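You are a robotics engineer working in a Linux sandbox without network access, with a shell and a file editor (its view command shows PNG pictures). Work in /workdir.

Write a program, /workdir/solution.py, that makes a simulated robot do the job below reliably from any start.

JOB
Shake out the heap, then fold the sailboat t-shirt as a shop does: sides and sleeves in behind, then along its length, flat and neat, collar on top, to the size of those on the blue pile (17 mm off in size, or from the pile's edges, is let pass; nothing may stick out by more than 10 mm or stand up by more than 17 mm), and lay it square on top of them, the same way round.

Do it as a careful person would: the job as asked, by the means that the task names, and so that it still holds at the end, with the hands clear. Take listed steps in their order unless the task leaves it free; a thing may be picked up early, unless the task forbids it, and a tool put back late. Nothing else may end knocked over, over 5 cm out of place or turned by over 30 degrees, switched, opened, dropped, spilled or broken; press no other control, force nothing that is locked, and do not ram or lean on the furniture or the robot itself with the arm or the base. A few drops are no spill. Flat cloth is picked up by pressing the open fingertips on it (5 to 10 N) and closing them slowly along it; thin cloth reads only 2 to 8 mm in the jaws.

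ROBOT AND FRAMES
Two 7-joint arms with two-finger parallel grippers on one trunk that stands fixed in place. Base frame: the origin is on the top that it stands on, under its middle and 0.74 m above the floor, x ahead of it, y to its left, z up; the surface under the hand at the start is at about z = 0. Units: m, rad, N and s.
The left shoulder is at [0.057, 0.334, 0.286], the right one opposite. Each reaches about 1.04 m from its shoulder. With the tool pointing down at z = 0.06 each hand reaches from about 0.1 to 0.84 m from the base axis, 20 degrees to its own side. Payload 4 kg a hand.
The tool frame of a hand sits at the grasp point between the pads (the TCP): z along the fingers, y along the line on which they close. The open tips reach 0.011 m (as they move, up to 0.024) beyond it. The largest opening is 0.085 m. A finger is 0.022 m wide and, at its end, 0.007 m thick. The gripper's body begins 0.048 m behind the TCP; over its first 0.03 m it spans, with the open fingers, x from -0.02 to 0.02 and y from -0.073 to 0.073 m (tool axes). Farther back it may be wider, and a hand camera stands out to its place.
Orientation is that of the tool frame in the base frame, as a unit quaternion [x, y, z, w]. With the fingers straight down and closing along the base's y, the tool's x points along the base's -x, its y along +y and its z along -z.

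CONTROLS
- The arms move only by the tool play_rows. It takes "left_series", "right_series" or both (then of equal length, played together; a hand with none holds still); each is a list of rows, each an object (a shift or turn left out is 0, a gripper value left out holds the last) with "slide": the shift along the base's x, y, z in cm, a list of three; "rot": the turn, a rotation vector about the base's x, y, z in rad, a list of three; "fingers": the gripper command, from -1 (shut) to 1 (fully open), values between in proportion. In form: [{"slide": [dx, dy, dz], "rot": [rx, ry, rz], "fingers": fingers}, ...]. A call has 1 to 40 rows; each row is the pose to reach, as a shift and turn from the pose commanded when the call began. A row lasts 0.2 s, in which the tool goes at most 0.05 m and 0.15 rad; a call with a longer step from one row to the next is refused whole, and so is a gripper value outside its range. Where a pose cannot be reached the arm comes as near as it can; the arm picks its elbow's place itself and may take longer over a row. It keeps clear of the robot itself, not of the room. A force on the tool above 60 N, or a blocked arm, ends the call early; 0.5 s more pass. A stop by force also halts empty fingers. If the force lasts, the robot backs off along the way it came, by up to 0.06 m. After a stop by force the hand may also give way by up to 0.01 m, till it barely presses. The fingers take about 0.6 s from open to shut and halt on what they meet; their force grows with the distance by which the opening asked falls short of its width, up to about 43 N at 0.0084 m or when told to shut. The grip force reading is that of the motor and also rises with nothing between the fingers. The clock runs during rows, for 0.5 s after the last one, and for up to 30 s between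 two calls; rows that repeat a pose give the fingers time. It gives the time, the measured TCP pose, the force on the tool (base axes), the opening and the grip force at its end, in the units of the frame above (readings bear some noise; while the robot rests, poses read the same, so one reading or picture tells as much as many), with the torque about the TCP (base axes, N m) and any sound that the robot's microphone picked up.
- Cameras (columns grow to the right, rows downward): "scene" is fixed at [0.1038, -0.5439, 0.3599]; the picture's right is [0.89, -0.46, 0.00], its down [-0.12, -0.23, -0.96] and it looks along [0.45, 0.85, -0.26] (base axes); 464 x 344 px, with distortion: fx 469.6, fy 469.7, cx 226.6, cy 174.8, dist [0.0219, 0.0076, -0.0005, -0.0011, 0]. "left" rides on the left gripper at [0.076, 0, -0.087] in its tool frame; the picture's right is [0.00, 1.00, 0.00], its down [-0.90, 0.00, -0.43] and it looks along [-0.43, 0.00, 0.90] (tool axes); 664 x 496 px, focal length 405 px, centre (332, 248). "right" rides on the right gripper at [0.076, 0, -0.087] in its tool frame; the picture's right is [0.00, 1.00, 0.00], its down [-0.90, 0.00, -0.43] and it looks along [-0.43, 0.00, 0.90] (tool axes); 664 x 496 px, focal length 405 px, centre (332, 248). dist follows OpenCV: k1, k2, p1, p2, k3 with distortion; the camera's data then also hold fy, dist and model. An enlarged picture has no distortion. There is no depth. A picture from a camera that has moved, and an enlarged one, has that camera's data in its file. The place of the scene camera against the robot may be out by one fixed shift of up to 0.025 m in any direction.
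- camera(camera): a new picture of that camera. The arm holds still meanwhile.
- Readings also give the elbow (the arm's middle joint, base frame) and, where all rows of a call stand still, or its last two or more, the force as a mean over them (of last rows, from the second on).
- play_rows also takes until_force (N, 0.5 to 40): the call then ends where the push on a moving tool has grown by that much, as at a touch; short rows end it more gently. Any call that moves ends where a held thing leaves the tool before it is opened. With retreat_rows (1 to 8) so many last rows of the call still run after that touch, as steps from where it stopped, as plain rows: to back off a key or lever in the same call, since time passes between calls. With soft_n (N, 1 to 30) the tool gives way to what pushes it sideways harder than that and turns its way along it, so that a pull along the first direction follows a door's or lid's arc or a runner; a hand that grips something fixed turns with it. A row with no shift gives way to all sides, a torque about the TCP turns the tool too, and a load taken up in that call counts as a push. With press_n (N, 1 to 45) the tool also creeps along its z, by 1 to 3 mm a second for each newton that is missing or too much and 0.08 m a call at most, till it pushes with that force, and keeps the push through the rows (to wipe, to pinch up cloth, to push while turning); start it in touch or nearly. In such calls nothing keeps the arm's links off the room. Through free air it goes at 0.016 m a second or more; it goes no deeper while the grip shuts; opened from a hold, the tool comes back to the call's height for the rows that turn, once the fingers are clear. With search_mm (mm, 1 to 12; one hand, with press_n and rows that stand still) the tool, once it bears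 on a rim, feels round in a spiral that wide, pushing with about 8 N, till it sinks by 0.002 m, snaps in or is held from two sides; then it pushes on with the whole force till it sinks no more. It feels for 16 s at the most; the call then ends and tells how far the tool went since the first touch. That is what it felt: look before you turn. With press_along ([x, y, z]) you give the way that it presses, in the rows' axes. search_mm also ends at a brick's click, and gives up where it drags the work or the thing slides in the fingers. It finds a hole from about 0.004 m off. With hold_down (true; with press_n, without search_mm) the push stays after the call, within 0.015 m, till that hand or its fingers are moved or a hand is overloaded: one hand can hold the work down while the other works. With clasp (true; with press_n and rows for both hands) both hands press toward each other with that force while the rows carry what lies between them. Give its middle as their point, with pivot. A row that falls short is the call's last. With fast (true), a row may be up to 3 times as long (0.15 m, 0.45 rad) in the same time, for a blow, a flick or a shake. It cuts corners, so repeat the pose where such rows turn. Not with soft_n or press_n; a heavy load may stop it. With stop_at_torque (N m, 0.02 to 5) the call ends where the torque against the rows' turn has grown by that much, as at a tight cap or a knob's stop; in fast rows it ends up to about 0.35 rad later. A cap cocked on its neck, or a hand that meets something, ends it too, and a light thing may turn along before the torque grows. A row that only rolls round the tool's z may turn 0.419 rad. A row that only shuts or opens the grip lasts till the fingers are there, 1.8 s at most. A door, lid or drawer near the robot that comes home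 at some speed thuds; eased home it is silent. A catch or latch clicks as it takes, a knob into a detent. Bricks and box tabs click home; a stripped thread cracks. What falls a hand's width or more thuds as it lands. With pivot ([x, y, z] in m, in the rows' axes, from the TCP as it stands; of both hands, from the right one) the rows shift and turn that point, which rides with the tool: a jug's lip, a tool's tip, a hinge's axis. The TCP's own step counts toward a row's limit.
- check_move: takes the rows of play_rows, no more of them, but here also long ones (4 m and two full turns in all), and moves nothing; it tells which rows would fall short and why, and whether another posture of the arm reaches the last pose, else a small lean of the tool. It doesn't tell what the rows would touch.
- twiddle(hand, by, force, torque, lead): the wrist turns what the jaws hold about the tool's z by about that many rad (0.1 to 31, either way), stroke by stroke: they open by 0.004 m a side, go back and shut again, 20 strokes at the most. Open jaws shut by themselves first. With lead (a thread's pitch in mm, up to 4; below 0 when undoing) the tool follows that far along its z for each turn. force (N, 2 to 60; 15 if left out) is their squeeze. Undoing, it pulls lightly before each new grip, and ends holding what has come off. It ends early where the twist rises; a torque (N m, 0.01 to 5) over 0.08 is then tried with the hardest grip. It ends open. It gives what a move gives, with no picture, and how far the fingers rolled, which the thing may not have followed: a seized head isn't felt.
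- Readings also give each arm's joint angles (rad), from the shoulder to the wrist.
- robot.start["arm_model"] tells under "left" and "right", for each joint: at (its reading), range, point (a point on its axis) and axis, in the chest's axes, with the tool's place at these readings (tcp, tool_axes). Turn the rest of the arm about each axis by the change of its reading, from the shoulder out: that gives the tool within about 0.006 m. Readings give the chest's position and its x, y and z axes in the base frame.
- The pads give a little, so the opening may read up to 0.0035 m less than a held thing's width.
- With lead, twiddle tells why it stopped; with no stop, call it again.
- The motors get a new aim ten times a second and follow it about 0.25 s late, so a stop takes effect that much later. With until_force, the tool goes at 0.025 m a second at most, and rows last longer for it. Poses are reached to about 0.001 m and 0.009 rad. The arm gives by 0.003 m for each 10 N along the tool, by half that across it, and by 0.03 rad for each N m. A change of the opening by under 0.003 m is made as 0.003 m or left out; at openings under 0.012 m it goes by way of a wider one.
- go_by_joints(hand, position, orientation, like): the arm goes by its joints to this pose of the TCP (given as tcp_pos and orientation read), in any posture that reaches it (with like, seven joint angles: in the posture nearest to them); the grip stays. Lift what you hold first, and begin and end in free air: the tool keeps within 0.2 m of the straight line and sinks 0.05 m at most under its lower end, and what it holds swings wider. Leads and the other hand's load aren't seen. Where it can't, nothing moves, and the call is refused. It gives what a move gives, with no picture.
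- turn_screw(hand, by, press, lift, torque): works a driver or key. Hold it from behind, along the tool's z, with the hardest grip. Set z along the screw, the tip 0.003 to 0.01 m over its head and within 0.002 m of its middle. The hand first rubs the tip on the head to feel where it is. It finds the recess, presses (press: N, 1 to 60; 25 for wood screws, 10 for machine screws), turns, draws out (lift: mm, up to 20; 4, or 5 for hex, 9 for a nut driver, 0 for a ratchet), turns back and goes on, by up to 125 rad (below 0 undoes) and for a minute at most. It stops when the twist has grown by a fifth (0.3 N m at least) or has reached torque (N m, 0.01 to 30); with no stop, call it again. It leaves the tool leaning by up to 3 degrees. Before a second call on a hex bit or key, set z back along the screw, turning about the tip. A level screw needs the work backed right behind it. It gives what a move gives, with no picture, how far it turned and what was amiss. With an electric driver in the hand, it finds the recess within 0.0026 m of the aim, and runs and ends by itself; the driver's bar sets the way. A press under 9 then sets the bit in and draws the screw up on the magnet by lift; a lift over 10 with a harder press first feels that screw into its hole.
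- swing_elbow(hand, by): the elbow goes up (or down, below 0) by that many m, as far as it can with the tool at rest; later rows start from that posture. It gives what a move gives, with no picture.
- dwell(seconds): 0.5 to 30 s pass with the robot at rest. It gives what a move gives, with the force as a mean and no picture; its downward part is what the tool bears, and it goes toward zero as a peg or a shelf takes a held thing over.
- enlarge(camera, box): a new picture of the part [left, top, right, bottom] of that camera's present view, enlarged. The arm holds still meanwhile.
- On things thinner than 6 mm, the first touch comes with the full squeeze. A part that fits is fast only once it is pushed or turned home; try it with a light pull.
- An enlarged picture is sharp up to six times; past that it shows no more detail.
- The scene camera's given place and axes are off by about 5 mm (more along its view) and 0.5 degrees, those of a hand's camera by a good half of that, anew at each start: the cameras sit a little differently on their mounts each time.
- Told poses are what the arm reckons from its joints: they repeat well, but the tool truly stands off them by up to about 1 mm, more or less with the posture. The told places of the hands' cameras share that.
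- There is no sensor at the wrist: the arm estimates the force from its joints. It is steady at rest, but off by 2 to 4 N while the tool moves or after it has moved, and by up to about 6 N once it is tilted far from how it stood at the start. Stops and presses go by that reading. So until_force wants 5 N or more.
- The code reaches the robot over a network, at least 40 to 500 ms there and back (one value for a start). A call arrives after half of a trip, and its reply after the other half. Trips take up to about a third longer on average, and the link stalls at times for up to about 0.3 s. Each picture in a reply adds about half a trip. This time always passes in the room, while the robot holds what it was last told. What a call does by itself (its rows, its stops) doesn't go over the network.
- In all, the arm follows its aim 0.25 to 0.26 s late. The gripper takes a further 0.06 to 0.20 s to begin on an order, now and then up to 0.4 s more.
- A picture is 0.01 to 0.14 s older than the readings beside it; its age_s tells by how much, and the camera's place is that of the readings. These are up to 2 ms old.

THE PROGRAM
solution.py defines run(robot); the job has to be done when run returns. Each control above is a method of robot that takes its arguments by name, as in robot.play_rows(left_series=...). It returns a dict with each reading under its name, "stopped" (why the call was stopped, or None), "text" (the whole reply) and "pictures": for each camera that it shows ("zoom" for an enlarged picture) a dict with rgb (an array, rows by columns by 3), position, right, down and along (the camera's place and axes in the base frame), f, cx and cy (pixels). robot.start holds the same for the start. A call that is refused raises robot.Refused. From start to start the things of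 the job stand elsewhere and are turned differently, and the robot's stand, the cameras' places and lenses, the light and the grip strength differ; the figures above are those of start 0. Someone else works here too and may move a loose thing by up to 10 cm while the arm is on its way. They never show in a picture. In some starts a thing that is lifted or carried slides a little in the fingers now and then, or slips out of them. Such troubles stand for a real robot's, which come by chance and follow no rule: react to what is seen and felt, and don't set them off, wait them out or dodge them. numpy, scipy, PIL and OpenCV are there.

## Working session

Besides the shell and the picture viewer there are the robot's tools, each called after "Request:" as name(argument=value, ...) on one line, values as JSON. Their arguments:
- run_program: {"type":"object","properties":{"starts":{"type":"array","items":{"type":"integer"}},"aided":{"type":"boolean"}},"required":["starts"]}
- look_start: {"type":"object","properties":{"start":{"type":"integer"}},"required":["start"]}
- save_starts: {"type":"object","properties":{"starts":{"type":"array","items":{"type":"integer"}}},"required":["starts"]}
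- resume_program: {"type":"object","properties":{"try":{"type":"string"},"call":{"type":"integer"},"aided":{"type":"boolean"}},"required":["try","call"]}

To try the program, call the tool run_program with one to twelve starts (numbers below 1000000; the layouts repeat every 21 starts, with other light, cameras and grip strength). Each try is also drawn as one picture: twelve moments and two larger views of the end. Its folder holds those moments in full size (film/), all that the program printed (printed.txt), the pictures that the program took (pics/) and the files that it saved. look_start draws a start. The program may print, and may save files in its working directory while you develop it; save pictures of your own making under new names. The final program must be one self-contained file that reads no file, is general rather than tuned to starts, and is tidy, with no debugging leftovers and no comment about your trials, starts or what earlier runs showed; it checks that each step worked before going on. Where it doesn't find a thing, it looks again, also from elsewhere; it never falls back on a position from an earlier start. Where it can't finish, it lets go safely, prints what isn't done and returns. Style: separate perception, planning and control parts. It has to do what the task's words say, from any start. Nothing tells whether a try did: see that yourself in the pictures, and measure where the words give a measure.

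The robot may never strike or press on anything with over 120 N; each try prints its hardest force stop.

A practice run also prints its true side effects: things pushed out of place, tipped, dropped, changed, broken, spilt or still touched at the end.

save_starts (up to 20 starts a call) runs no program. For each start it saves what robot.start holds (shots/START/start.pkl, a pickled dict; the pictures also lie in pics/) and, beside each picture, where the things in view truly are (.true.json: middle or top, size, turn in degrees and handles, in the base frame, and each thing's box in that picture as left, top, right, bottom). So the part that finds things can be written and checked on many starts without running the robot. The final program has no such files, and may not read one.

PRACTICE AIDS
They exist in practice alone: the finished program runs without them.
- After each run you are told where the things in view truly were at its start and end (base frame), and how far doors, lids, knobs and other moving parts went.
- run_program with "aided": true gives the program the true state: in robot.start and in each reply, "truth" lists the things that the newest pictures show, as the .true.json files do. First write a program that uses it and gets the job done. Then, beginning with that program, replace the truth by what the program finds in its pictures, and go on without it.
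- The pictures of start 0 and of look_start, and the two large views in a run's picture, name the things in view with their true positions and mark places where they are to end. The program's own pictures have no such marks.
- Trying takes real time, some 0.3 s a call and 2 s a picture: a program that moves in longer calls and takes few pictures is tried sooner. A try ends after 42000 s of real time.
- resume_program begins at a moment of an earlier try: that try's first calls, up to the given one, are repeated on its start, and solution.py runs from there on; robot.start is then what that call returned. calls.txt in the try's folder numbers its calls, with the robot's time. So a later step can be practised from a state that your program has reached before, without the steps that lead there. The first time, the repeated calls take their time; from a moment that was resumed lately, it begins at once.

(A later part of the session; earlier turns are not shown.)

```bash
cd /workdir; cat src/f_job.py; cat dev/exp11.py dev/variants.py; cat solution.py
```

```text
# ----------------------------------------------------------------------------
# The job
# ----------------------------------------------------------------------------

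SIDE_OUT, SIDE_IN = 0.019, 0.028  # how far a folded side may lie outside and inside its line
FOLD_TRIES = 2


def flat_area(body):
    """The outline within which the shirt lies when it is spread."""
    return on_shirt(body, *mirrored(np.array([[0.19, -0.025], [0.275, 0.28], [0.2, 0.39], [0.06, 0.47]])).T)


def square_round(points, margin):
    """The corners of a rectangle that holds the points with a margin."""
    centre, sides, degrees = cv2.minAreaRect(points.astype(np.float32))
    return Box(centre, np.radians(degrees), sides[1], sides[0]).corners(margin)


def sight_points(outline, z=0.0):
    return np.pad(dense(outline, 0.12), ((0, 0), (0, 1)), constant_values=z)


class Job:
    def __init__(self, robot):
        self.space = Space()
        self.arms = Arms(robot, self.space)
        self.table = self.site = self.cloth = self.home = None
        self.way_back = []
        self.lowest = 0.14

    def survey(self):
        """Finds the table, and returns views of all of it."""
        arms = self.arms
        sides = dict(zip(HANDS, (1, -1)))
        near = {hand: pose([0.40, 0.17 * side], 0.43, 0.0) for hand, side in sides.items()}
        far = {hand: pose([0.46, 0.17 * side], 0.44, -side * (np.pi - 0.15), [-0.2, 0.0]) for hand, side in sides.items()}
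        views = []
        for station in (near, far):
            arms.travel(station, FULL_OPENING, 0.2)
            views += [arms.picture(hand) for hand in HANDS]
        arms.wood = arms.wood or {hand: view.wood_colour() for hand, view in zip(HANDS, views)}
        if any(colour is None for colour in arms.wood.values()):
            raise Failure("the table was not found")
        for hand, view in zip(HANDS * 2, views):
            view.balance(arms.wood[hand])
        self.table = self.space.table = self.table or Table(views)
        return views

    def find_pile(self, views=()):
        """Measures the pile from above: where the views show it, else where it was, else wherever it is found."""
        for attempt in range(4):
            top = max((pile_top(view, 0.03)[0] for view in views), key=area_of, default=None)
            if top is None:
                outline = self.space.pile.corners(0.04)
            elif area_of(top) > 0.008:
                outline = square_round(outline_of(top), 0.045 + 0.02 * attempt)
            else:
                views = self.survey()
                continue
            views = self.arms.look_twice(sight_points(outline, 0.03), 0.38 + 0.03 * attempt, self.lowest)
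            pile = fit_pile(views)
            if pile is not None:
                self.space.pile = pile
                return
        raise Failure("the pile was not found")

    def whereabouts(self, cloths):
        """An outline round the shirt as it was seen; the whole table is searched if it was not."""
        if not any(cloth.found for cloth in cloths):
            cloths = [Cloth(view, self.table, self.space.pile) for view in self.survey()]
        cloth = max(cloths, key=lambda cloth: (cloth.found and cloth.whole, cloth.area))
        if not cloth.found:
            raise Failure("the shirt was not found")
        return square_round(cloth.outline, 0.03 if cloth.whole else 0.07)

    def see(self, outline, height=0.48, z=0.004, pair=False):
        """Looks at the shirt where it should lie, and again wherever that does not show all of it."""
        for _ in range(3):
            views = self.arms.look(sight_points(outline), height, pair, self.lowest)
            cloths = [Cloth(view, self.table, self.space.pile, z) for view in views]
            if all(cloth.whole for cloth in cloths):
                break
            outline = self.whereabouts(cloths)
        if not cloths[0].found:
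            raise Failure("the shirt was not found")
        self.cloth = cloths[0]
        return cloths

    def approach(self, steps):
        """Brings the open hands above the grips of the best of the steps; gives it, its move, grips and pinch.

        A way on which the arms fall short in mid-air is taken only if there is no other.
        """
        def hover(step, move, grips):
            pinch = {hand: step.pinch(grip, move[hand][0]) for hand, grip in grips.items()}
            self.arms.make_ready({hand: np.vstack([raised(touching(*grip, step.opening), 0.045), move[hand]])
                                  for hand, grip in pinch.items()}, step.opening, self.lowest)
            return step, move, grips, pinch

        makeshifts = []
        for way in ways_to_do(self.space, list(steps)):
            with contextlib.suppress(Blocked):
                ready = hover(*way)
                short = self.arms.shortfalls(way[1])
                if not short.any():
                    return ready
                if not short[0] and not short[-2]:
                    makeshifts.append((short.mean(), way))
        if not makeshifts:
            raise Blocked("the arms cannot make the move")
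        return hover(*min(makeshifts, key=lambda makeshift: makeshift[0])[1])

    def has_moved(self, grips):
        """Whether the hands, above their grips, see the cloth elsewhere than it was."""
        changes = np.array([self.cloth.changes(self.arms.picture(hand).balance(self.arms.wood[hand]), grip.place)
                            for hand, grip in grips.items()])
        return changes[:, 0].max() > 0.5 or changes[:, 1].min() > 0.7

    def perform(self, steps):
        """Pinches the cloth, follows the paths of the best of the steps and lets go; gives that step if it was done."""
        step, move, grips, pinch = self.approach(steps)
        if self.has_moved(grips):
            return None
        holding = {hand: path[:-1] for hand, path in move.items()}
        try:
            done = self.arms.pinch(pinch, step.opening, step.thickness) and self.arms.carry(holding, step.pace, step.shake)
        except Blocked as trouble:
            self.back_off(trouble)
            return None
        self.arms.release(move, 0.028 if done and not step.shake else 0.04)
        return step if done else None

    def back_off(self, trouble):
        """Lets go after a move was blocked, and keeps more room from then on."""
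        print(f"Backing off: {trouble}.")
        self.arms.let_go()
        self.space.margin = min(self.space.margin + 0.01, 0.04)

    def insist(self, steps, outline, height, z):
        """Performs one of the steps that a function plans; where that fails, looks and plans again with a deeper grip."""
        for deeper in (0.0, 0.005, 0.01):
            if self.perform(steps(deeper)):
                return
            self.see(outline, height, z)
        raise Failure("the cloth could not be picked up")

    def shake_out(self, outline):
        """Takes the heap by its far ends, shakes it and lays it down; gives the outline within which it then lies."""
        self.lowest = 0.14
        grips = heap_grips(self.space, footprint(self.see(outline, 0.42, pair=True)))
        step = self.perform(shake_outs(self.space, grips, self.site))
        return shaken_area(step) if step else square_round(self.cloth.outline, 0.05)

    def spread(self, outline):
        """Lays the shirt out by its hem until it lies flat on its front, and gives its body."""
        for _ in range(5):
            cloth, = self.see(outline)
            hem = find_hem(cloth)
            if hem is None:
                outline = self.shake_out(square_round(cloth.outline, 0.03))
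                continue
            self.lowest = 0.08
            corners, up = hem
            body = fit_body(cloth, bearing(up))
            in_place = np.abs(body.corners() - self.site.corners()).max() < 0.06
            if in_place and not cloth.face_up and lies_flat(cloth, body):
                return body
            if self.perform(hem_lay(corners, up if cloth.face_up else -up, self.site, skews) for skews in SKEWS):
                outline = flat_area(self.site)
        raise Failure("the shirt would not lie flat")

    def fold_side(self, body, side, line, sleeve_z, area, height):
        """Folds one side and its sleeve in over the back, and brings in whatever then still sticks out."""
        self.insist(lambda deeper: side_folds(side_holds(self.cloth, body, side, deeper), body, side, line, sleeve_z),
                    flat_area(body), 0.48, 0.004)
        for tucks_left in (2, 1, 0):
            self.see(area, height, 0.008)
            least, tip, excess = side_edge(self.cloth, body, side, line[1])
            if least < line.mean() - SIDE_IN:
                break
            if excess < SIDE_OUT:
                return
            if tucks_left:
                self.perform(tucks(self.cloth, tip, excess, side * body.right))
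        raise Failure("a side is not folded in")

    def fold_sides(self, body):
        """Folds both sides in, and gives the strip that is left."""
        self.fold_side(body, -1, fold_line(self.space.pile), 0.016, flat_area(body), 0.48)
        line = second_fold_line(self.cloth, body, self.space.pile)
        self.fold_side(body, 1, line, 0.022, Box(body.centre, body.angle, 0.26, 0.48).corners(), 0.4)
        return fit_box(self.cloth.mask, body.angle)

    def fold_length(self, strip):
        """Folds the collar end over the hem, and gives the packet."""
        self.insist(lambda deeper: length_folds(*shoulders(self.cloth, strip), strip, self.space.pile, deeper),
                    strip.corners(0.04), 0.4, 0.008)
        self.find_pile()
        self.see(Box(strip.at(0.0, -0.15), strip.angle, 0.27, 0.32).corners(), 0.34, 0.016)
        packet = fit_box(self.cloth.mask, strip.angle + np.pi)
        pile = self.space.pile
        if not self.cloth.face_up or max(abs(packet.length - pile.length), abs(packet.width - pile.width)) > 0.035:
            raise Failure("the shirt is not folded to the size of the pile")
        return packet

    def inspect(self):
        pile = self.space.pile
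        return Stack(self.arms.look_twice(sight_points(pile.corners(0.04), pile.height), 0.36, self.lowest), self.table, pile)

    def stack(self, packet):
        """Lays the packet on the pile, collar on top, and pats down what stands up."""
        def steps(angle, deeper, ground=0.0):
            box = fit_box(self.cloth.mask, angle)
            return stackings(fold_holds(self.cloth, box, deeper), box, pile, ground)

        pile = self.space.pile
        self.lowest = pile.height + 0.08
        self.insist(lambda deeper: steps(packet.angle, deeper), packet.corners(0.045), 0.34, 0.016)
        stack = self.inspect()
        for deeper, limit in ((0.0, 0.015), (0.005, 0.018)):
            if stack.lies_off(limit) and stack.cloth.face_up:
                self.cloth = stack.cloth
                with contextlib.suppress(Blocked):
                    self.perform(steps(pile.angle, deeper, pile.height + 0.005))
                stack = self.inspect()
        for least in (0.008, 0.01):
            if stack.bumps(least):
                move = self.space.fit(pats(stack.bumps(least), stack.top + 0.005))[0][1]
                with contextlib.suppress(Blocked):
                    self.arms.make_ready(move, 0.02, self.lowest)
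                    self.arms.pat(move)
                stack = self.inspect()
        self.space.pile = Box(pile.centre, pile.angle, pile.width, pile.length, pile.height + STACKED)
        if stack.faults():
            raise Failure("the shirt is on the pile, but " + " and ".join(stack.faults()))

    def push_pile(self, goal):
        """Pushes the pile towards a place, along the one of its axes that leads nearest to it."""
        pile = self.space.pile
        shift = max((axis * (axis @ (goal - pile.centre)) for axis in (self.home.right, self.home.up)), key=np.linalg.norm)
        for _, move in pushes(self.space, shift)[:5]:
            with contextlib.suppress(Blocked):
                self.arms.make_ready(move, FULL_OPENING, max(self.lowest, pile.height + 0.05))
                if not self.arms.shortfalls(move).any():
                    break
        else:
            raise Blocked("the arms cannot push the pile")
        try:
            self.arms.follow({hand: path[1:] for hand, path in move.items()}, 0.02, regardless=True)
        except Blocked as trouble:
            self.back_off(trouble)
        self.space.pile = pile.shifted(shift)

    def make_room(self, heap):
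        """Chooses where to fold; where the pile leaves too little room, it is pushed aside for the time being."""
        self.home = self.space.pile
        for shift in choose_route(self.space, heap):
            self.way_back.insert(0, self.space.pile.centre)
            self.push_pile(self.space.pile.centre + shift)
            self.find_pile()
        self.site = choose_site(self.space)[1]

    def find_stack(self):
        """Measures where the pile is from the shirt that lies on it."""
        pile = self.space.pile
        view, = self.arms.look(sight_points(pile.corners(0.05), pile.height), 0.4, False, self.lowest)
        cloth = Cloth(view, self.table, self.home, self.home.height + 0.017)
        if not cloth.whole:
            raise Failure("the shirt was not seen on the pile")
        box = fit_box(cloth.mask, pile.angle)
        self.space.pile = Box(box.centre, box.angle, pile.width, pile.length, pile.height)

    def put_pile_back(self):
        """Pushes the pile back the way it came, if it was pushed aside."""
        for goal in self.way_back + self.way_back[-1:] * 2:
            if np.linalg.norm(goal - self.space.pile.centre) > 0.025:
                self.push_pile(goal)
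                if self.space.pile.height > self.home.height + STACKED / 2:
                    self.find_stack()
                else:
                    self.find_pile()
        if self.way_back and np.linalg.norm(self.home.centre - self.space.pile.centre) > 0.04:
            raise Failure("the pile is not back in its place")

    def make_strip(self, outline):
        """Spreads the shirt and folds its sides in, anew if that goes wrong; gives the strip."""
        for tries_left in range(FOLD_TRIES - 1, -1, -1):
            body = self.spread(outline)
            try:
                return self.fold_sides(body)
            except Failure as trouble:
                if not tries_left:
                    raise
                print(f"Starting again: {trouble}.")
                self.arms.let_go()
                outline = body.corners(0.06)

    def fold_and_stack(self):
        views = self.survey()
        self.find_pile(views)
        cloths = [Cloth(view, self.table, self.space.pile) for view in views]
        outline = self.whereabouts(cloths)
        heap = footprint(cloths)
        self.make_room(outline_of(heap) if heap.any() else dense(outline))
        strip = self.make_strip(self.shake_out(outline))
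        self.stack(self.fold_length(strip))


def run(robot):
    job, undone = Job(robot), []
    for part in (job.fold_and_stack, job.put_pile_back):
        try:
            part()
        except (Failure, robot.Refused) as trouble:
            job.arms.let_go()
            undone.append(str(trouble))
    print(f"Not done: {'; '.join(undone)}." if undone else "The shirt lies folded on the pile.")
from xp import *
import sol
V={}
def pile_truth(job,label):
    if not job.r.start.get('truth'): return
    o=job.r.truth or []; print('PT',label,sorted({(t['name'][:4],*t['centre'],t.get('yaw',0),t.get('top_z',0)) for t in o}))
class X(Job):
    def see(s,*a,**k):
        o=Job.see(s,*a,**k); state(s.r,'see'); c=o[0]; print('SEEN',s.r.n,c.whole,round(c.area,4),c.face_up); return o
    def find_pile(s,*a):
        Job.find_pile(s,*a); p=s.space.pile; pile_truth(s,'pile')
        print('PILE',s.r.n,p.centre,round(p.angle,3),*np.round([p.width,p.length,p.height],4))
    def approach(s,steps):
        o=Job.approach(s,steps); st,move,grips,_=o
        print('PLAN',s.r.n,round(st.drawback,1),{h:(p[0],p[-2],round(np.abs(p[:,4:]).max(),2)) for h,p in move.items()}); return o
    def has_moved(s,grips):
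        o=Job.has_moved(s,grips)
        if o: print('MOVED')
        return o
    def perform(s,steps):
        o=Job.perform(s,steps); print('DID',bool(o),s.r.n,time.strftime('%X')); return o
    def spread(s,o):
        print('SITE',s.site.centre,s.site.angle); b=Job.spread(s,o); print('BODY',s.site.local(b.centre),wrap(b.angle-s.site.angle),b.width,b.length); s.body=b; return b
    def fold_sides(s,b):
        o=Job.fold_sides(s,b); print('STRIP',b.local(o.centre),wrap(o.angle-b.angle),o.width,o.length,[s.cloth.reaches(b,q,np.linspace(-0.19,0.15,7)) for q in(1,-1)]); return o
    def fold_length(s,st):
        try: return Job.fold_length(s,st)
        finally:
            o=fit_box(s.cloth.mask,st.angle+np.pi); print('PACKET',st.local(o.centre),wrap(o.angle-st.angle-np.pi),o.width,o.length)
    def make_room(s,heap):
        t=time.time(); Job.make_room(s,heap); print('ROOM',len(s.way_back),s.home.local(s.space.pile.centre),'heap',len(heap),round(time.time()-t))
    def push_pile(s,goal):
        print('PUSH',s.r.n,s.home.local(s.space.pile.centre),s.home.local(goal)); Job.push_pile(s,goal)
    def find_stack(s):
        Job.find_stack(s); print('FOUND',s.r.n,s.home.local(s.space.pile.centre),round(wrap(s.space.pile.angle-s.home.angle),3)); pile_truth(s,'stack')
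    def inspect(s):
        o=Job.inspect(s); state(s.r,'inspect'); print('STACK',s.r.n,o.overhang,round(o.top,3),round(o.rise.max(),3),o.faults()); s.r.camera(camera='scene'); return o
def run(robot,mock=None):
    if mock is None: sys.stdout=open('log.txt','w',buffering=1)
    n=mock if mock is not None else int(os.getcwd().split('start')[-1])
    import variants; v=variants.V.get(n,{}); print('V',n,v,time.strftime('%X'))
    r=logger.Logged(robot); r._shirt=[t for t in robot.start['truth'] if 'sail' in t['name']][0] if robot.start.get('truth') else {}
    for k,x in v.items():
        if k.isupper(): assert hasattr(sol,k); setattr(sol,k,x)
    X.r=r; X.v=v; sol.Job=X
    flat=sol.lies_flat
    def lies(c,b):
        o=flat(c,b); print('FLAT',o,round(b.width,3),round(b.length,3),np.array([c.edge(b.at(x,0.0),b.up)-b.length/2 for x in(-0.11,0.11)]),[c.reaches(b,q,(0.0,0.06,0.12)) for q in(1,-1)]); return o
    sol.lies_flat=lies
    tk=sol.tucks
    def tucks(c,tip,e,o): print('TUCK',tip,e); return tk(c,tip,e,o)
    sf=sol.second_fold_line
    def line(*a): o=sf(*a); print('LINE',o); return o
    sol.second_fold_line=line
    sol.tucks=tucks
    hold=Arms.pinch
    grip=lambda a,hs:' '.join(f"{a.jaws(h)*1000:.1f}/{a.reply[h+'_gripper_force']:.0f}" for h in hs)
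    def pinch(a,g,*o): ok=hold(a,g,*o); print('JAWS',grip(a,g)); return ok
    Arms.pinch=pinch
    rel=Arms.release
    def release(a,*x): print('HELD',grip(a,HANDS)); rel(a,*x)
    Arms.release=release
    if hasattr(variants,'patch'): variants.patch(sol,X,v)
    sol.run(r); print('done',time.strftime('%X'))
import numpy as np
V={363:dict(one=1),376:dict(one=1),374:dict(one=1),360:dict(one=1,force=1),369:dict(force=2)}
def patch(sol,X,v):
    if v.get('force'):
        keep=X.fold_sides
        def fs(job,b):
            sol.SLEEVE_GRIPS=[g for g in sol.SLEEVE_GRIPS if g[0]>1]
            if v['force']>1: sol.HEM_GRIPS=[g for g in sol.HEM_GRIPS if g[0]<-1]
            return keep(job,b)
        X.fold_sides=fs
    if v.get('one'):
        keep2,stack=sol.stackings,X.stack
        def single(holds,packet,pile,ground=0.0):
            sol.PACKET_GRIPS=[(0.0,0.15,1,0),(0.0,0.15,0.4,4),(0.0,0.4,1,7)]
            for st in keep2(holds,packet,pile,ground):
                grip=sol.Grip(np.mean(holds,0),-packet.up); grip.pose=(st.grips[0].pose+st.grips[1].pose)/2
                st.grips=[grip]; st.paths=[(st.paths[0]+st.paths[1])/2]; yield st
        def st(job,packet):
            sol.stackings=single; stack(job,packet)
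        X.stack=st
import sys,traceback; sys.path[:0]=['/workdir/dev']
import exp11
def run(robot):
    try: exp11.run(robot)
    except Exception: print(traceback.format_exc(),flush=True)
```

```bash
cd /workdir; ls runs | tail -30; ls runs/021_start358; cat dev/sum.sh; for s in 358 377; do echo == $s; grep -v '^#' runs/021_start$s/log.txt | cut -c1-220 | head -70; done
```

```text
019_start322
019_start323
019_start324
019_start328
019_start334
019_start335
020_start337
020_start340
020_start341
020_start342
020_start343
020_start344
020_start346
020_start347
020_start349
020_start352
020_start355
020_start356
021_start358
021_start360
021_start362
021_start363
021_start367
021_start369
021_start373
021_start374
021_start376
021_start377
021_start383
021_start384
calls.txt
film.png
log.txt
printed.txt
solution.py
b=$1; shift
for s in "$@"; do f=/workdir/runs/${b}_start$s/log.txt; echo "== $s L$((s%21)) $(grep -h '^Not done\|Error' $f | cut -c1-170 | head -2 | tr '\n' ' ')"; grep -h "^DID\|^JAWS\|^FLAT" $f | sed 's/^DID \(.\)[a-z]* \([0-9]*\).*/\1\2 |/; s/^FLAT \(.\).*/flat=\1/; s/^JAWS//; s/\/[0-9]*//g' | tr '\n' ' '; echo; grep -h "^PACKET\|^STACK" $f | sed -E 's/([0-9]\.[0-9]{3})[0-9]+/\1/g; s/ \[.it.*//' | cut -c1-80 | tr '\n' ' '; echo; done
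== 358
V 358 {} 03:49:24
PILE 30 [0.319 0.265] -1.488 0.1904 0.2316 0.037
ROOM 0 [0. 0.] heap 298 91
STATE see {}
SEEN 35 True 0.0299 False
PLAN 39 27.7 {'left': (array([ 0.337,  0.045,  0.004, -1.187, -0.042,  0.104]), array([ 0.494, -0.169,  0.012, -3.24 , -0.2  ,  0.   ]), np.float64(0.6)), 'right': (array([ 0.425, -0.148,  0.004,  1.954,  0.028, -0.07 ])
JAWS 4.4/43 4.4/41
HELD 4.4/42 4.0/39
DID True 53 04:09:50
SITE [ 0.31 -0.1 ] 1.5707963267948966
STATE see {}
SEEN 59 True 0.0919 False
PLAN 63 0.0 {'left': (array([ 0.141,  0.108,  0.004, -0.019,  0.187, -0.004]), array([ 0.463, -0.294,  0.012, -3.142,  0.   ,  0.4  ]), np.float64(0.42)), 'right': (array([ 0.443,  0.102,  0.004,  3.122,  0.075, -0.001])
JAWS 2.7/43 2.7/40
HELD 2.7/42 2.4/39
DID True 79 04:23:42
STATE see {}
SEEN 92 False 0.1397 False
FLAT True 0.323 0.436 [-0.027 -0.031] [array([0.161, 0.203, 0.18 ]), array([0.162, 0.193, 0.197])]
BODY [ 0.013 -0.001] -0.03740428697460896 0.323 0.4363861911714232
PLAN 95 5.0 {'left': (array([ 0.126, -0.003,  0.004, -1.608,  0.   ,  0.   ]), array([ 0.332, -0.01 ,  0.016, -1.608,  0.4  , -0.015]), np.float64(0.4)), 'right': (array([ 0.163, -0.289,  0.004,  0.933,  0.312,  0.422]),
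JAWS 2.7/30 2.0/36
HELD 2.4/29 2.0/36
DID True 104 04:32:02
STATE see {}
SEEN 108 True 0.1036 False
LINE [0.074 0.093]
PLAN 112 10.0 {'left': (array([ 0.493, -0.016,  0.004, -3.18 , -0.225,  0.009]), array([ 0.355, -0.029,  0.022, -3.18 , -0.4  ,  0.015]), np.float64(0.4)), 'right': (array([ 0.468, -0.309,  0.004,  1.533,  0.   ,  0.   ]
JAWS 6.8/9 2.4/42
HELD 6.4/8 2.4/43
DID True 121 04:39:17
STATE see {}
SEEN 125 True 0.0653 False
Starting again: a side is not folded in.
SITE [ 0.31 -0.1 ] 1.5707963267948966
STATE see {}
SEEN 133 True 0.0663 False
STATE see {}
SEEN 148 True 0.0667 False
PLAN 153 16.1 {'left': (array([ 0.27 ,  0.092,  0.004, -1.328,  0.   ,  0.   ]), array([ 0.196,  0.065,  0.012, -1.601,  0.   ,  0.   ]), np.float64(0.85)), 'right': (array([ 0.367, -0.32 ,  0.004,  1.814,  0.   ,  0.   
JAWS 3.2/43 4.4/43
HELD 3.2/43 4.0/43
DID True 165 04:56:30
STATE see {}
SEEN 169 True 0.0661 False
STATE see {}
SEEN 177 True 0.0661 False
PLAN 180 16.0 {'left': (array([ 0.201,  0.058,  0.004, -1.595, -0.001, -0.037]), array([ 0.194,  0.065,  0.012, -1.592,  0.   ,  0.   ]), np.float64(0.85)), 'right': (array([ 0.194, -0.319,  0.004,  0.847,  0.323,  0.365
JAWS 4.8/7 5.6/41
HELD 4.4/6 4.8/37
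DID True 192 05:12:05
STATE see {}
SEEN 196 True 0.0625 False
STATE see {}
SEEN 203 True 0.0621 False
PLAN 206 47.1 {'left': (array([ 0.191,  0.073,  0.004, -1.534,  0.001, -0.037]), array([ 0.468,  0.059,  0.012, -1.822, -0.141,  0.141]), np.float64(0.85)), 'right': (array([ 0.194, -0.333,  0.004,  0.907,  0.323,  0.414
JAWS 3.2/43 5.2/41
HELD 3.2/43 5.2/39
DID True 218 05:25:17
STATE see {}
SEEN 222 True 0.0525 False
STATE see {}
SEEN 237 True 0.0533 False
PLAN 240 47.1 {'left': (array([ 0.471,  0.058,  0.004, -1.821, -0.046, -0.182]), array([ 0.47 ,  0.059,  0.012, -1.828, -0.141,  0.141]), np.float64(0.85)), 'right': (array([ 0.369, -0.331,  0.004,  1.32 ,  0.019,  0.073
JAWS 3.6/34 5.6/32
HELD 3.2/43 5.2/32
DID True 252 05:34:52
STATE see {}
SEEN 256 True 0.0589 False
STATE see {}
== 377
V 377 {} 03:48:44
PILE 30 [ 0.369 -0.028] -2.183 0.1915 0.2298 0.037
PUSH 30 [0. 0.] [0.2 0. ]
PILE 49 [0.199 0.082] -2.164 0.1917 0.2303 0.037
ROOM 1 [0.202 0.008] heap 320 768
STATE see {}
SEEN 58 True 0.0303 False
PLAN 64 2.3 {'left': (array([ 0.369, -0.281,  0.004,  1.41 ,  0.018,  0.111]), array([ 0.633, -0.129,  0.012,  0.667,  0.   ,  0.2  ]), np.float64(0.2)), 'right': (array([ 0.345, -0.483,  0.004,  1.41 ,  0.03 ,  0.185]),
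JAWS 4.8/38 5.3/38
HELD 4.8/38 5.3/38
DID True 78 04:23:01
SITE [ 0.41 -0.16] 0.6981317007977318
STATE see {}
SEEN 82 True 0.0926 False
PLAN 86 0.0 {'left': (array([ 0.428,  0.021,  0.004, -2.443,  0.   ,  0.   ]), array([ 0.163, -0.167,  0.012, -0.873,  0.   ,  0.   ]), np.float64(0.2)), 'right': (array([ 0.196, -0.173,  0.004,  0.698,  0.144,  0.121]),
JAWS 6.5/5 3.2/36
HELD 3.2/38 3.2/35
DID True 100 04:37:05
STATE see {}
SEEN 104 True 0.1407 False
FLAT True 0.323 0.434 [-0.029 -0.033] [array([0.162, 0.209, 0.196]), array([0.161, 0.182, 0.19 ])]
BODY [-0.004 -0.002] 0.0010328403904047434 0.323 0.4336136737737835
PLAN 107 1.8 {'left': (array([0.36 , 0.051, 0.004, 0.099, 0.   , 0.   ]), array([ 0.466, -0.091,  0.016,  1.299,  0.257, -0.106]), np.float64(0.31)), 'right': (array([ 0.148, -0.172,  0.004,  0.699,  0.201,  0.169]), arr
JAWS 3.6/11 2.4/37
HELD 3.2/10 2.4/37
DID True 118 04:47:20
STATE see {}
SEEN 124 True 0.109 False
LINE [0.075 0.085]
PLAN 127 10.0 {'left': (array([ 0.594, -0.243,  0.004, -0.872, -0.362,  0.431]), array([ 0.456, -0.106,  0.022, -0.872, -0.116,  0.165]), np.float64(0.43)), 'right': (array([ 0.351, -0.407,  0.004,  0.699,  0.086,  0.072
JAWS 6.8/7 3.2/8
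HELD 6.8/7 3.2/8
DID True 136 04:55:23
STATE see {}
SEEN 140 True 0.0691 False
Starting again: a side is not folded in.
SITE [ 0.41 -0.16] 0.6981317007977318
STATE see {}
SEEN 146 True 0.07 False
STATE see {}
SEEN 151 True 0.0701 False
PLAN 155 5.4 {'left': (array([ 0.513,  0.013,  0.004, -2.158,  0.   ,  0.   ]), array([ 0.255, -0.386,  0.012,  0.454,  0.283,  0.283]), np.float64(0.6)), 'right': (array([ 0.276, -0.339,  0.004,  0.984,  0.125,  0.187])
JAWS 4.4/38 5.3/31
HELD 4.1/38 4.8/30
DID True 171 05:14:59
STATE see {}
SEEN 178 True 0.0679 False
STATE see {}
SEEN 192 True 0.0644 False
PLAN 199 2.1 {'left': (array([ 0.598, -0.225,  0.004, -3.43 , -0.216,  0.064]), array([ 0.631, -0.127,  0.012, -2.456,  0.   ,  0.2  ]), np.float64(0.28)), 'right': (array([ 0.249, -0.383,  0.004, -0.288,  0.18 , -0.053]
JAWS 7.7/6 8.0/9
HELD 7.1/5 6.8/6
DID True 213 05:28:45
STATE see {}
SEEN 217 True 0.0713 False
STATE see {}
SEEN 222 True 0.0711 False
PLAN 225 11.9 {'left': (array([ 0.618, -0.117,  0.004, -2.421, -0.085, -0.074]), array([ 0.458,  0.036,  0.012, -2.436,  0.   ,  0.   ]), np.float64(0.6)), 'right': (array([ 0.312, -0.378,  0.004,  0.721,  0.085,  0.074]
JAWS 7.1/21 3.2/38
HELD 6.5/18 3.2/38
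DID True 237 05:37:09
STATE see {}
SEEN 242 True 0.0642 False
STATE see {}
SEEN 247 True 0.065 False
PLAN 251 2.2 {'left': (array([ 0.461,  0.052,  0.004, -2.045,  0.   ,  0.   ]), array([ 0.645, -0.156,  0.012, -2.577, -0.141,  0.141]), np.float64(0.14)), 'right': (array([ 0.278, -0.296,  0.004,  1.097,  0.086,  0.167]
JAWS 6.0/10 4.1/37
HELD 6.0/9 4.1/36
DID True 265 05:44:56
STATE see {}
```

View /workdir/runs/021_start358/film.png

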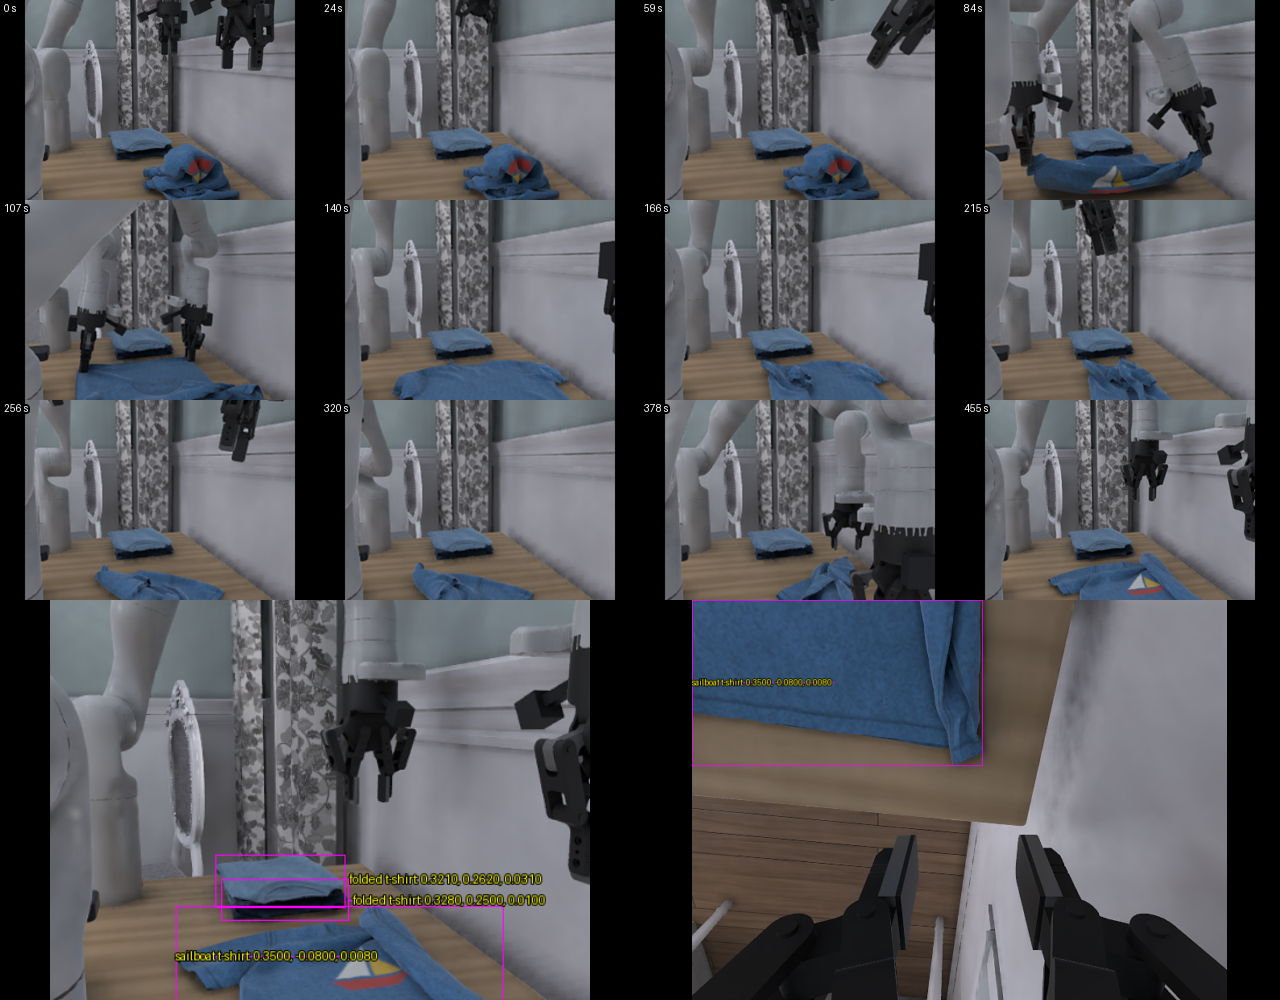

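```bash
cd /workdir; bash dev/sum.sh 021 360 362 363 367 369 373 374 376 383 384; for s in 360 362 367 369 373 383 384; do echo == $s; grep -h '^BODY\|^LINE\|^STRIP\|^TUCK\|^ROOM\|^SITE\|^FOUND\|^PUSH' runs/021_start$s/log.txt | sed -E 's/([0-9]\.[0-9]{3})[0-9]+/\1/g; s/array//g' | cut -c1-200; grep -h '^PLAN' runs/021_start$s/log.txt | cut -d' ' -f3 | tr '\n' ' '; echo; done; head -5 runs/021_start358/calls.txt | cut -c1-300
```

```text
== 360 L3 
 4.8 7.2 T54 |  2.9 2.4 T78 | flat=T  5.3 2.4 T95 |  6.5 2.4 T113 |  2.9 2.4 T129 |  5.3 T156 | 
PACKET [ 0.017 -0.17 ] 0.129 0.198 0.242 STACK 166 [ 0.008  0.007  0.011 -0.006] 0.069 0.014 [] STACK 185 [ 0.012  0.002  0.007 -0.006] 0.068 0.01 [] 
== 362 L5 Not done: the shirt is on the pile, but it is not the size of the pile and it is not square on the pile. 
 5.2 6.0 T83 |  3.6 4.8 T109 | flat=T  8.4 4.4 T132 |  3.2 3.2 T162 |  3.2 4.4 T189 |  3.6 5.6 T217 |  2.4 6.0 T240 |  4.0 5.2 T265 | 
PACKET [-0.009 -0.187] 0.020 0.205 0.227 STACK 227 [ 0.009  0.025 -0.004 -0.011] 0.068 0.013 STACK 250 [ 0.002  0.039 -0.002 -0.01 ] 0.068 0.024 STACK 275 [-0.003  0.061  0.007 -0.046] 0.078 0.018 STACK 295 [-0.003  0.061  0.007 -0.046] 0.079 0.014 STACK 313 [-0.004  0.061  0.    -0.047] 0.078 0.013 
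== 363 L6 Not done: the shirt is on the pile, but it is not the size of the pile. 
 5.3 8.0 T54 |  3.2 4.5 T80 | flat=T  2.5 0.0 F99 |  2.5 3.2 T124 |  3.2 4.5 T148 |  4.0 4.5 T169 |  7.3 T195 | 
PACKET [ 0.002 -0.182] 0.071 0.172 0.226 STACK 203 [ 0.016  0.007  0.009 -0.001] 0.066 0.008 
== 367 L10 
 4.4 5.6 T92 |  3.0 3.0 T114 | flat=T  4.4 3.0 T138 |  5.6 3.0 T164 |  3.0 6.3 T185 |  5.9 4.4 T212 |  6.3 7.0 T239 | 
PACKET [-0.003 -0.182] -0.119 0.173 0.238 STACK 224 [-0.001 -0.009  0.019 -0.012] 0.07 0.01 STACK 249 [-0.007  0.001  0.    -0.007] 0.071 0.02 ['a part of it stands up'] STACK 265 [-0.009  0.001  0.001 -0.007] 0.07 0.011 [] STACK 281 [-0.007  0.     0.001 -0.007] 0.07 0.009 [] 
== 369 L12 Not done: the shirt is not folded to the size of the pile. 
 8.2 5.1 T52 |  2.7 3.7 T71 | flat=T  6.1 2.4 T87 |  6.1 2.7 T103 |  3.7 3.1 T119 | 
PACKET [ 0.    -0.184] -0.113 0.180 0.193 
== 373 L16 Not done: the shirt is not folded to the size of the pile. 
 4.9 6.8 T100 |  2.7 3.0 T125 | flat=T  6.8 2.7 T149 |  7.6 4.2 T179 |  2.3 3.4 T200 | 
PACKET [-0.001 -0.179] 0.127 0.234 0.238 
== 374 L17 Not done: the cloth could not be picked up. 
F72 | F111 |  6.0 6.0 T159 |  3.2 5.6 T183 | flat=T  3.6 6.0 T200 |  2.9 2.4 T221 |  3.2 2.9 T243 | F264 | F272 | F280 | 
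PACKET [ 0.001 -0.183] -0.020 0.200 0.228 
== 376 L19 Not done: the shirt is on the pile, but it is not the size of the pile and it is not square on the pile. 
 4.8 7.6 T50 |  3.2 3.6 T71 | flat=T  8.0 2.8 T90 |  3.2 2.8 T110 |  4.4 4.8 T128 |  6.4 T152 | F169 | F185 | 
PACKET [-0.01  -0.173] -0.015 0.191 0.228 STACK 163 [ 0.033 -0.004 -0.002  0.019] 0.064 0.014 STACK 179 [ 0.033 -0.004 -0.002  0.019] 0.065 0.014 STACK 195 [ 0.033 -0.004 -0.001  0.019] 0.064 0.014 STACK 214 [ 0.036 -0.004 -0.001  0.017] 0.065 0.009 
== 383 L5 Not done: the shirt is on the pile, but it is not the size of the pile and it is not square on the pile. 
 7.2 7.2 T81 |  5.5 3.2 T102 | flat=T  3.5 3.5 T125 |  4.3 6.4 T150 |  5.2 6.4 T174 |  8.1 3.2 T206 |  7.5 2.3 T237 |  7.5 2.3 T268 | 
PACKET [-0.004 -0.188] -0.096 0.181 0.235 STACK 221 [ 0.01   0.016  0.009 -0.016] 0.062 0.018 STACK 250 [ 0.028  0.003  0.006 -0.012] 0.068 0.009 STACK 281 [ 0.032 -0.011  0.008 -0.033] 0.071 0.013 STACK 297 [ 0.032 -0.009  0.014 -0.033] 0.071 0.008 
== 384 L6 
 6.1 7.5 T63 |  3.1 1.7 T83 | flat=T  2.7 2.4 T103 |  2.7 3.1 T122 |  3.7 3.7 T142 |  6.8 7.1 T176 | 
PACKET [ 0.004 -0.169] 0.056 0.194 0.218 STACK 186 [ 0.01   0.006  0.004 -0.005] 0.068 0.017 [] STACK 208 [ 0.006 -0.001  0.006 -0.002] 0.069 0.009 [] 
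== 360
ROOM 0 [0. 0.] heap 304 255
SITE [ 0.45 -0.11] 1.745
BODY [0.005 0.01 ] -0.008 0.325 0.437
LINE [0.08  0.101]
STRIP [-0.002 -0.01 ] -0.036 0.172 0.437 [([0.076, 0.079, 0.081, 0.08 , 0.076, 0.073, 0.074]), ([0.092, 0.09 , 0.091, 0.087, 0.078, 0.068, 0.065])]
5.3 0.0 10.0 10.0 5.0 0 
== 362
PUSH 31 [0. 0.] [ 0.   -0.05]
PUSH 44 [ 0.006 -0.057] [ 0.106 -0.057]
ROOM 2 [ 0.093 -0.059] heap 335 679
SITE [ 0.42 -0.19] 0.698
BODY [0.006 0.001] -0.003 0.326 0.436
LINE [0.082 0.101]
STRIP [-0.001 -0.016] 0.004 0.162 0.444 [([0.078, 0.08 , 0.08 , 0.076, 0.074, 0.07 , 0.071]), ([0.079, 0.08 , 0.078, 0.075, 0.075, 0.065, 0.079])]
PUSH 316 [ 0.093 -0.058] [ 0.006 -0.057]
FOUND 326 [-0.009 -0.019] 0.986
3.0 0.0 10.0 15.0 2.0 8 4 2 
== 367
PUSH 31 [0. 0.] [0.   0.05]
PUSH 46 [-0.002  0.04 ] [0.248 0.04 ]
ROOM 2 [0.244 0.035] heap 319 701
SITE [ 0.47 -0.14] 0.698
BODY [-0.004  0.01 ] 0.003 0.322 0.442
LINE [0.079 0.1  ]
STRIP [ 0.005 -0.006] 0.030 0.164 0.446 [([0.09 , 0.091, 0.085, 0.082, 0.075, 0.069, 0.062]), ([0.071, 0.072, 0.071, 0.068, 0.063, 0.059, 0.07 ])]
PUSH 282 [0.241 0.042] [-0.002  0.04 ]
FOUND 294 [0.01  0.039] 0.077
PUSH 294 [0.01  0.039] [0. 0.]
FOUND 304 [0.001 0.024] 0.06
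2.5 0.0 10.0 10.0 2.0 0 0 
== 369
ROOM 0 [0. 0.] heap 301 348
SITE [ 0.49 -0.13] 1.570
BODY [-0.001 -0.007] 0.002 0.329 0.440
LINE [0.082 0.101]
STRIP [ 0.01  -0.008] 0.030 0.177 0.435 [([0.1  , 0.102, 0.098, 0.091, 0.085, 0.077, 0.075]), ([0.069, 0.075, 0.075, 0.072, 0.068, 0.062, 0.064])]
3.1 0.0 21.0 21.0 0.0 
== 373
PUSH 46 [0. 0.] [0.2 0. ]
PUSH 60 [ 0.198 -0.005] [ 0.198 -0.055]
ROOM 2 [ 0.197 -0.054] heap 315 679
SITE [ 0.47 -0.14] 0.698
BODY [-0.003 -0.   ] 0.007 0.322 0.432
LINE [0.077 0.098]
STRIP [-0.001 -0.01 ] -0.018 0.163 0.437 [([0.077, 0.078, 0.079, 0.078, 0.074, 0.071, 0.075]), ([0.082, 0.085, 0.084, 0.08 , 0.075, 0.072, 0.075])]
PUSH 216 [ 0.196 -0.054] [ 0.198 -0.005]
PUSH 230 [ 0.206 -0.018] [0. 0.]
3.0 0.0 10.0 10.0 0.0 
== 383
PUSH 31 [0. 0.] [-0.   -0.05]
PUSH 44 [ 0.007 -0.059] [ 0.107 -0.059]
ROOM 2 [ 0.1   -0.062] heap 329 677
SITE [ 0.42 -0.18] 0.698
BODY [0.005 0.005] -0.029 0.324 0.438
LINE [0.08  0.093]
STRIP [ 0.    -0.013] 0.003 0.158 0.445 [([0.077, 0.068, 0.071, 0.07 , 0.067, 0.066, 0.065]), ([0.074, 0.078, 0.079, 0.077, 0.074, 0.074, 0.075])]
PUSH 300 [ 0.1   -0.062] [ 0.007 -0.059]
FOUND 312 [ 0.021 -0.045] 0.145
PUSH 312 [ 0.021 -0.045] [0. 0.]
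FOUND 328 [ 0.031 -0.008] 0.0
PUSH 328 [ 0.031 -0.008] [0. 0.]
FOUND 339 [ 0.02  -0.011] 0.088
2.2 0.0 1.8 15.0 2.0 2 2 2 
== 384
ROOM 0 [0. 0.] heap 299 197
SITE [ 0.31 -0.13] 1.570
BODY [-0.002  0.013] -0.046 0.322 0.440
LINE [0.088 0.088]
STRIP [ 0.006 -0.001] 0.026 0.183 0.439 [([0.09 , 0.094, 0.095, 0.094, 0.094, 0.093, 0.093]), ([0.059, 0.072, 0.082, 0.085, 0.085, 0.086, 0.087])]
38.7 6.6 11.0 1.8 0.0 2 
1 1.8 s swing_elbow
2 3.2 s swing_elbow
3 3.3 s check_move
4 5.0 s play_rows
5 5.1 s check_move
```

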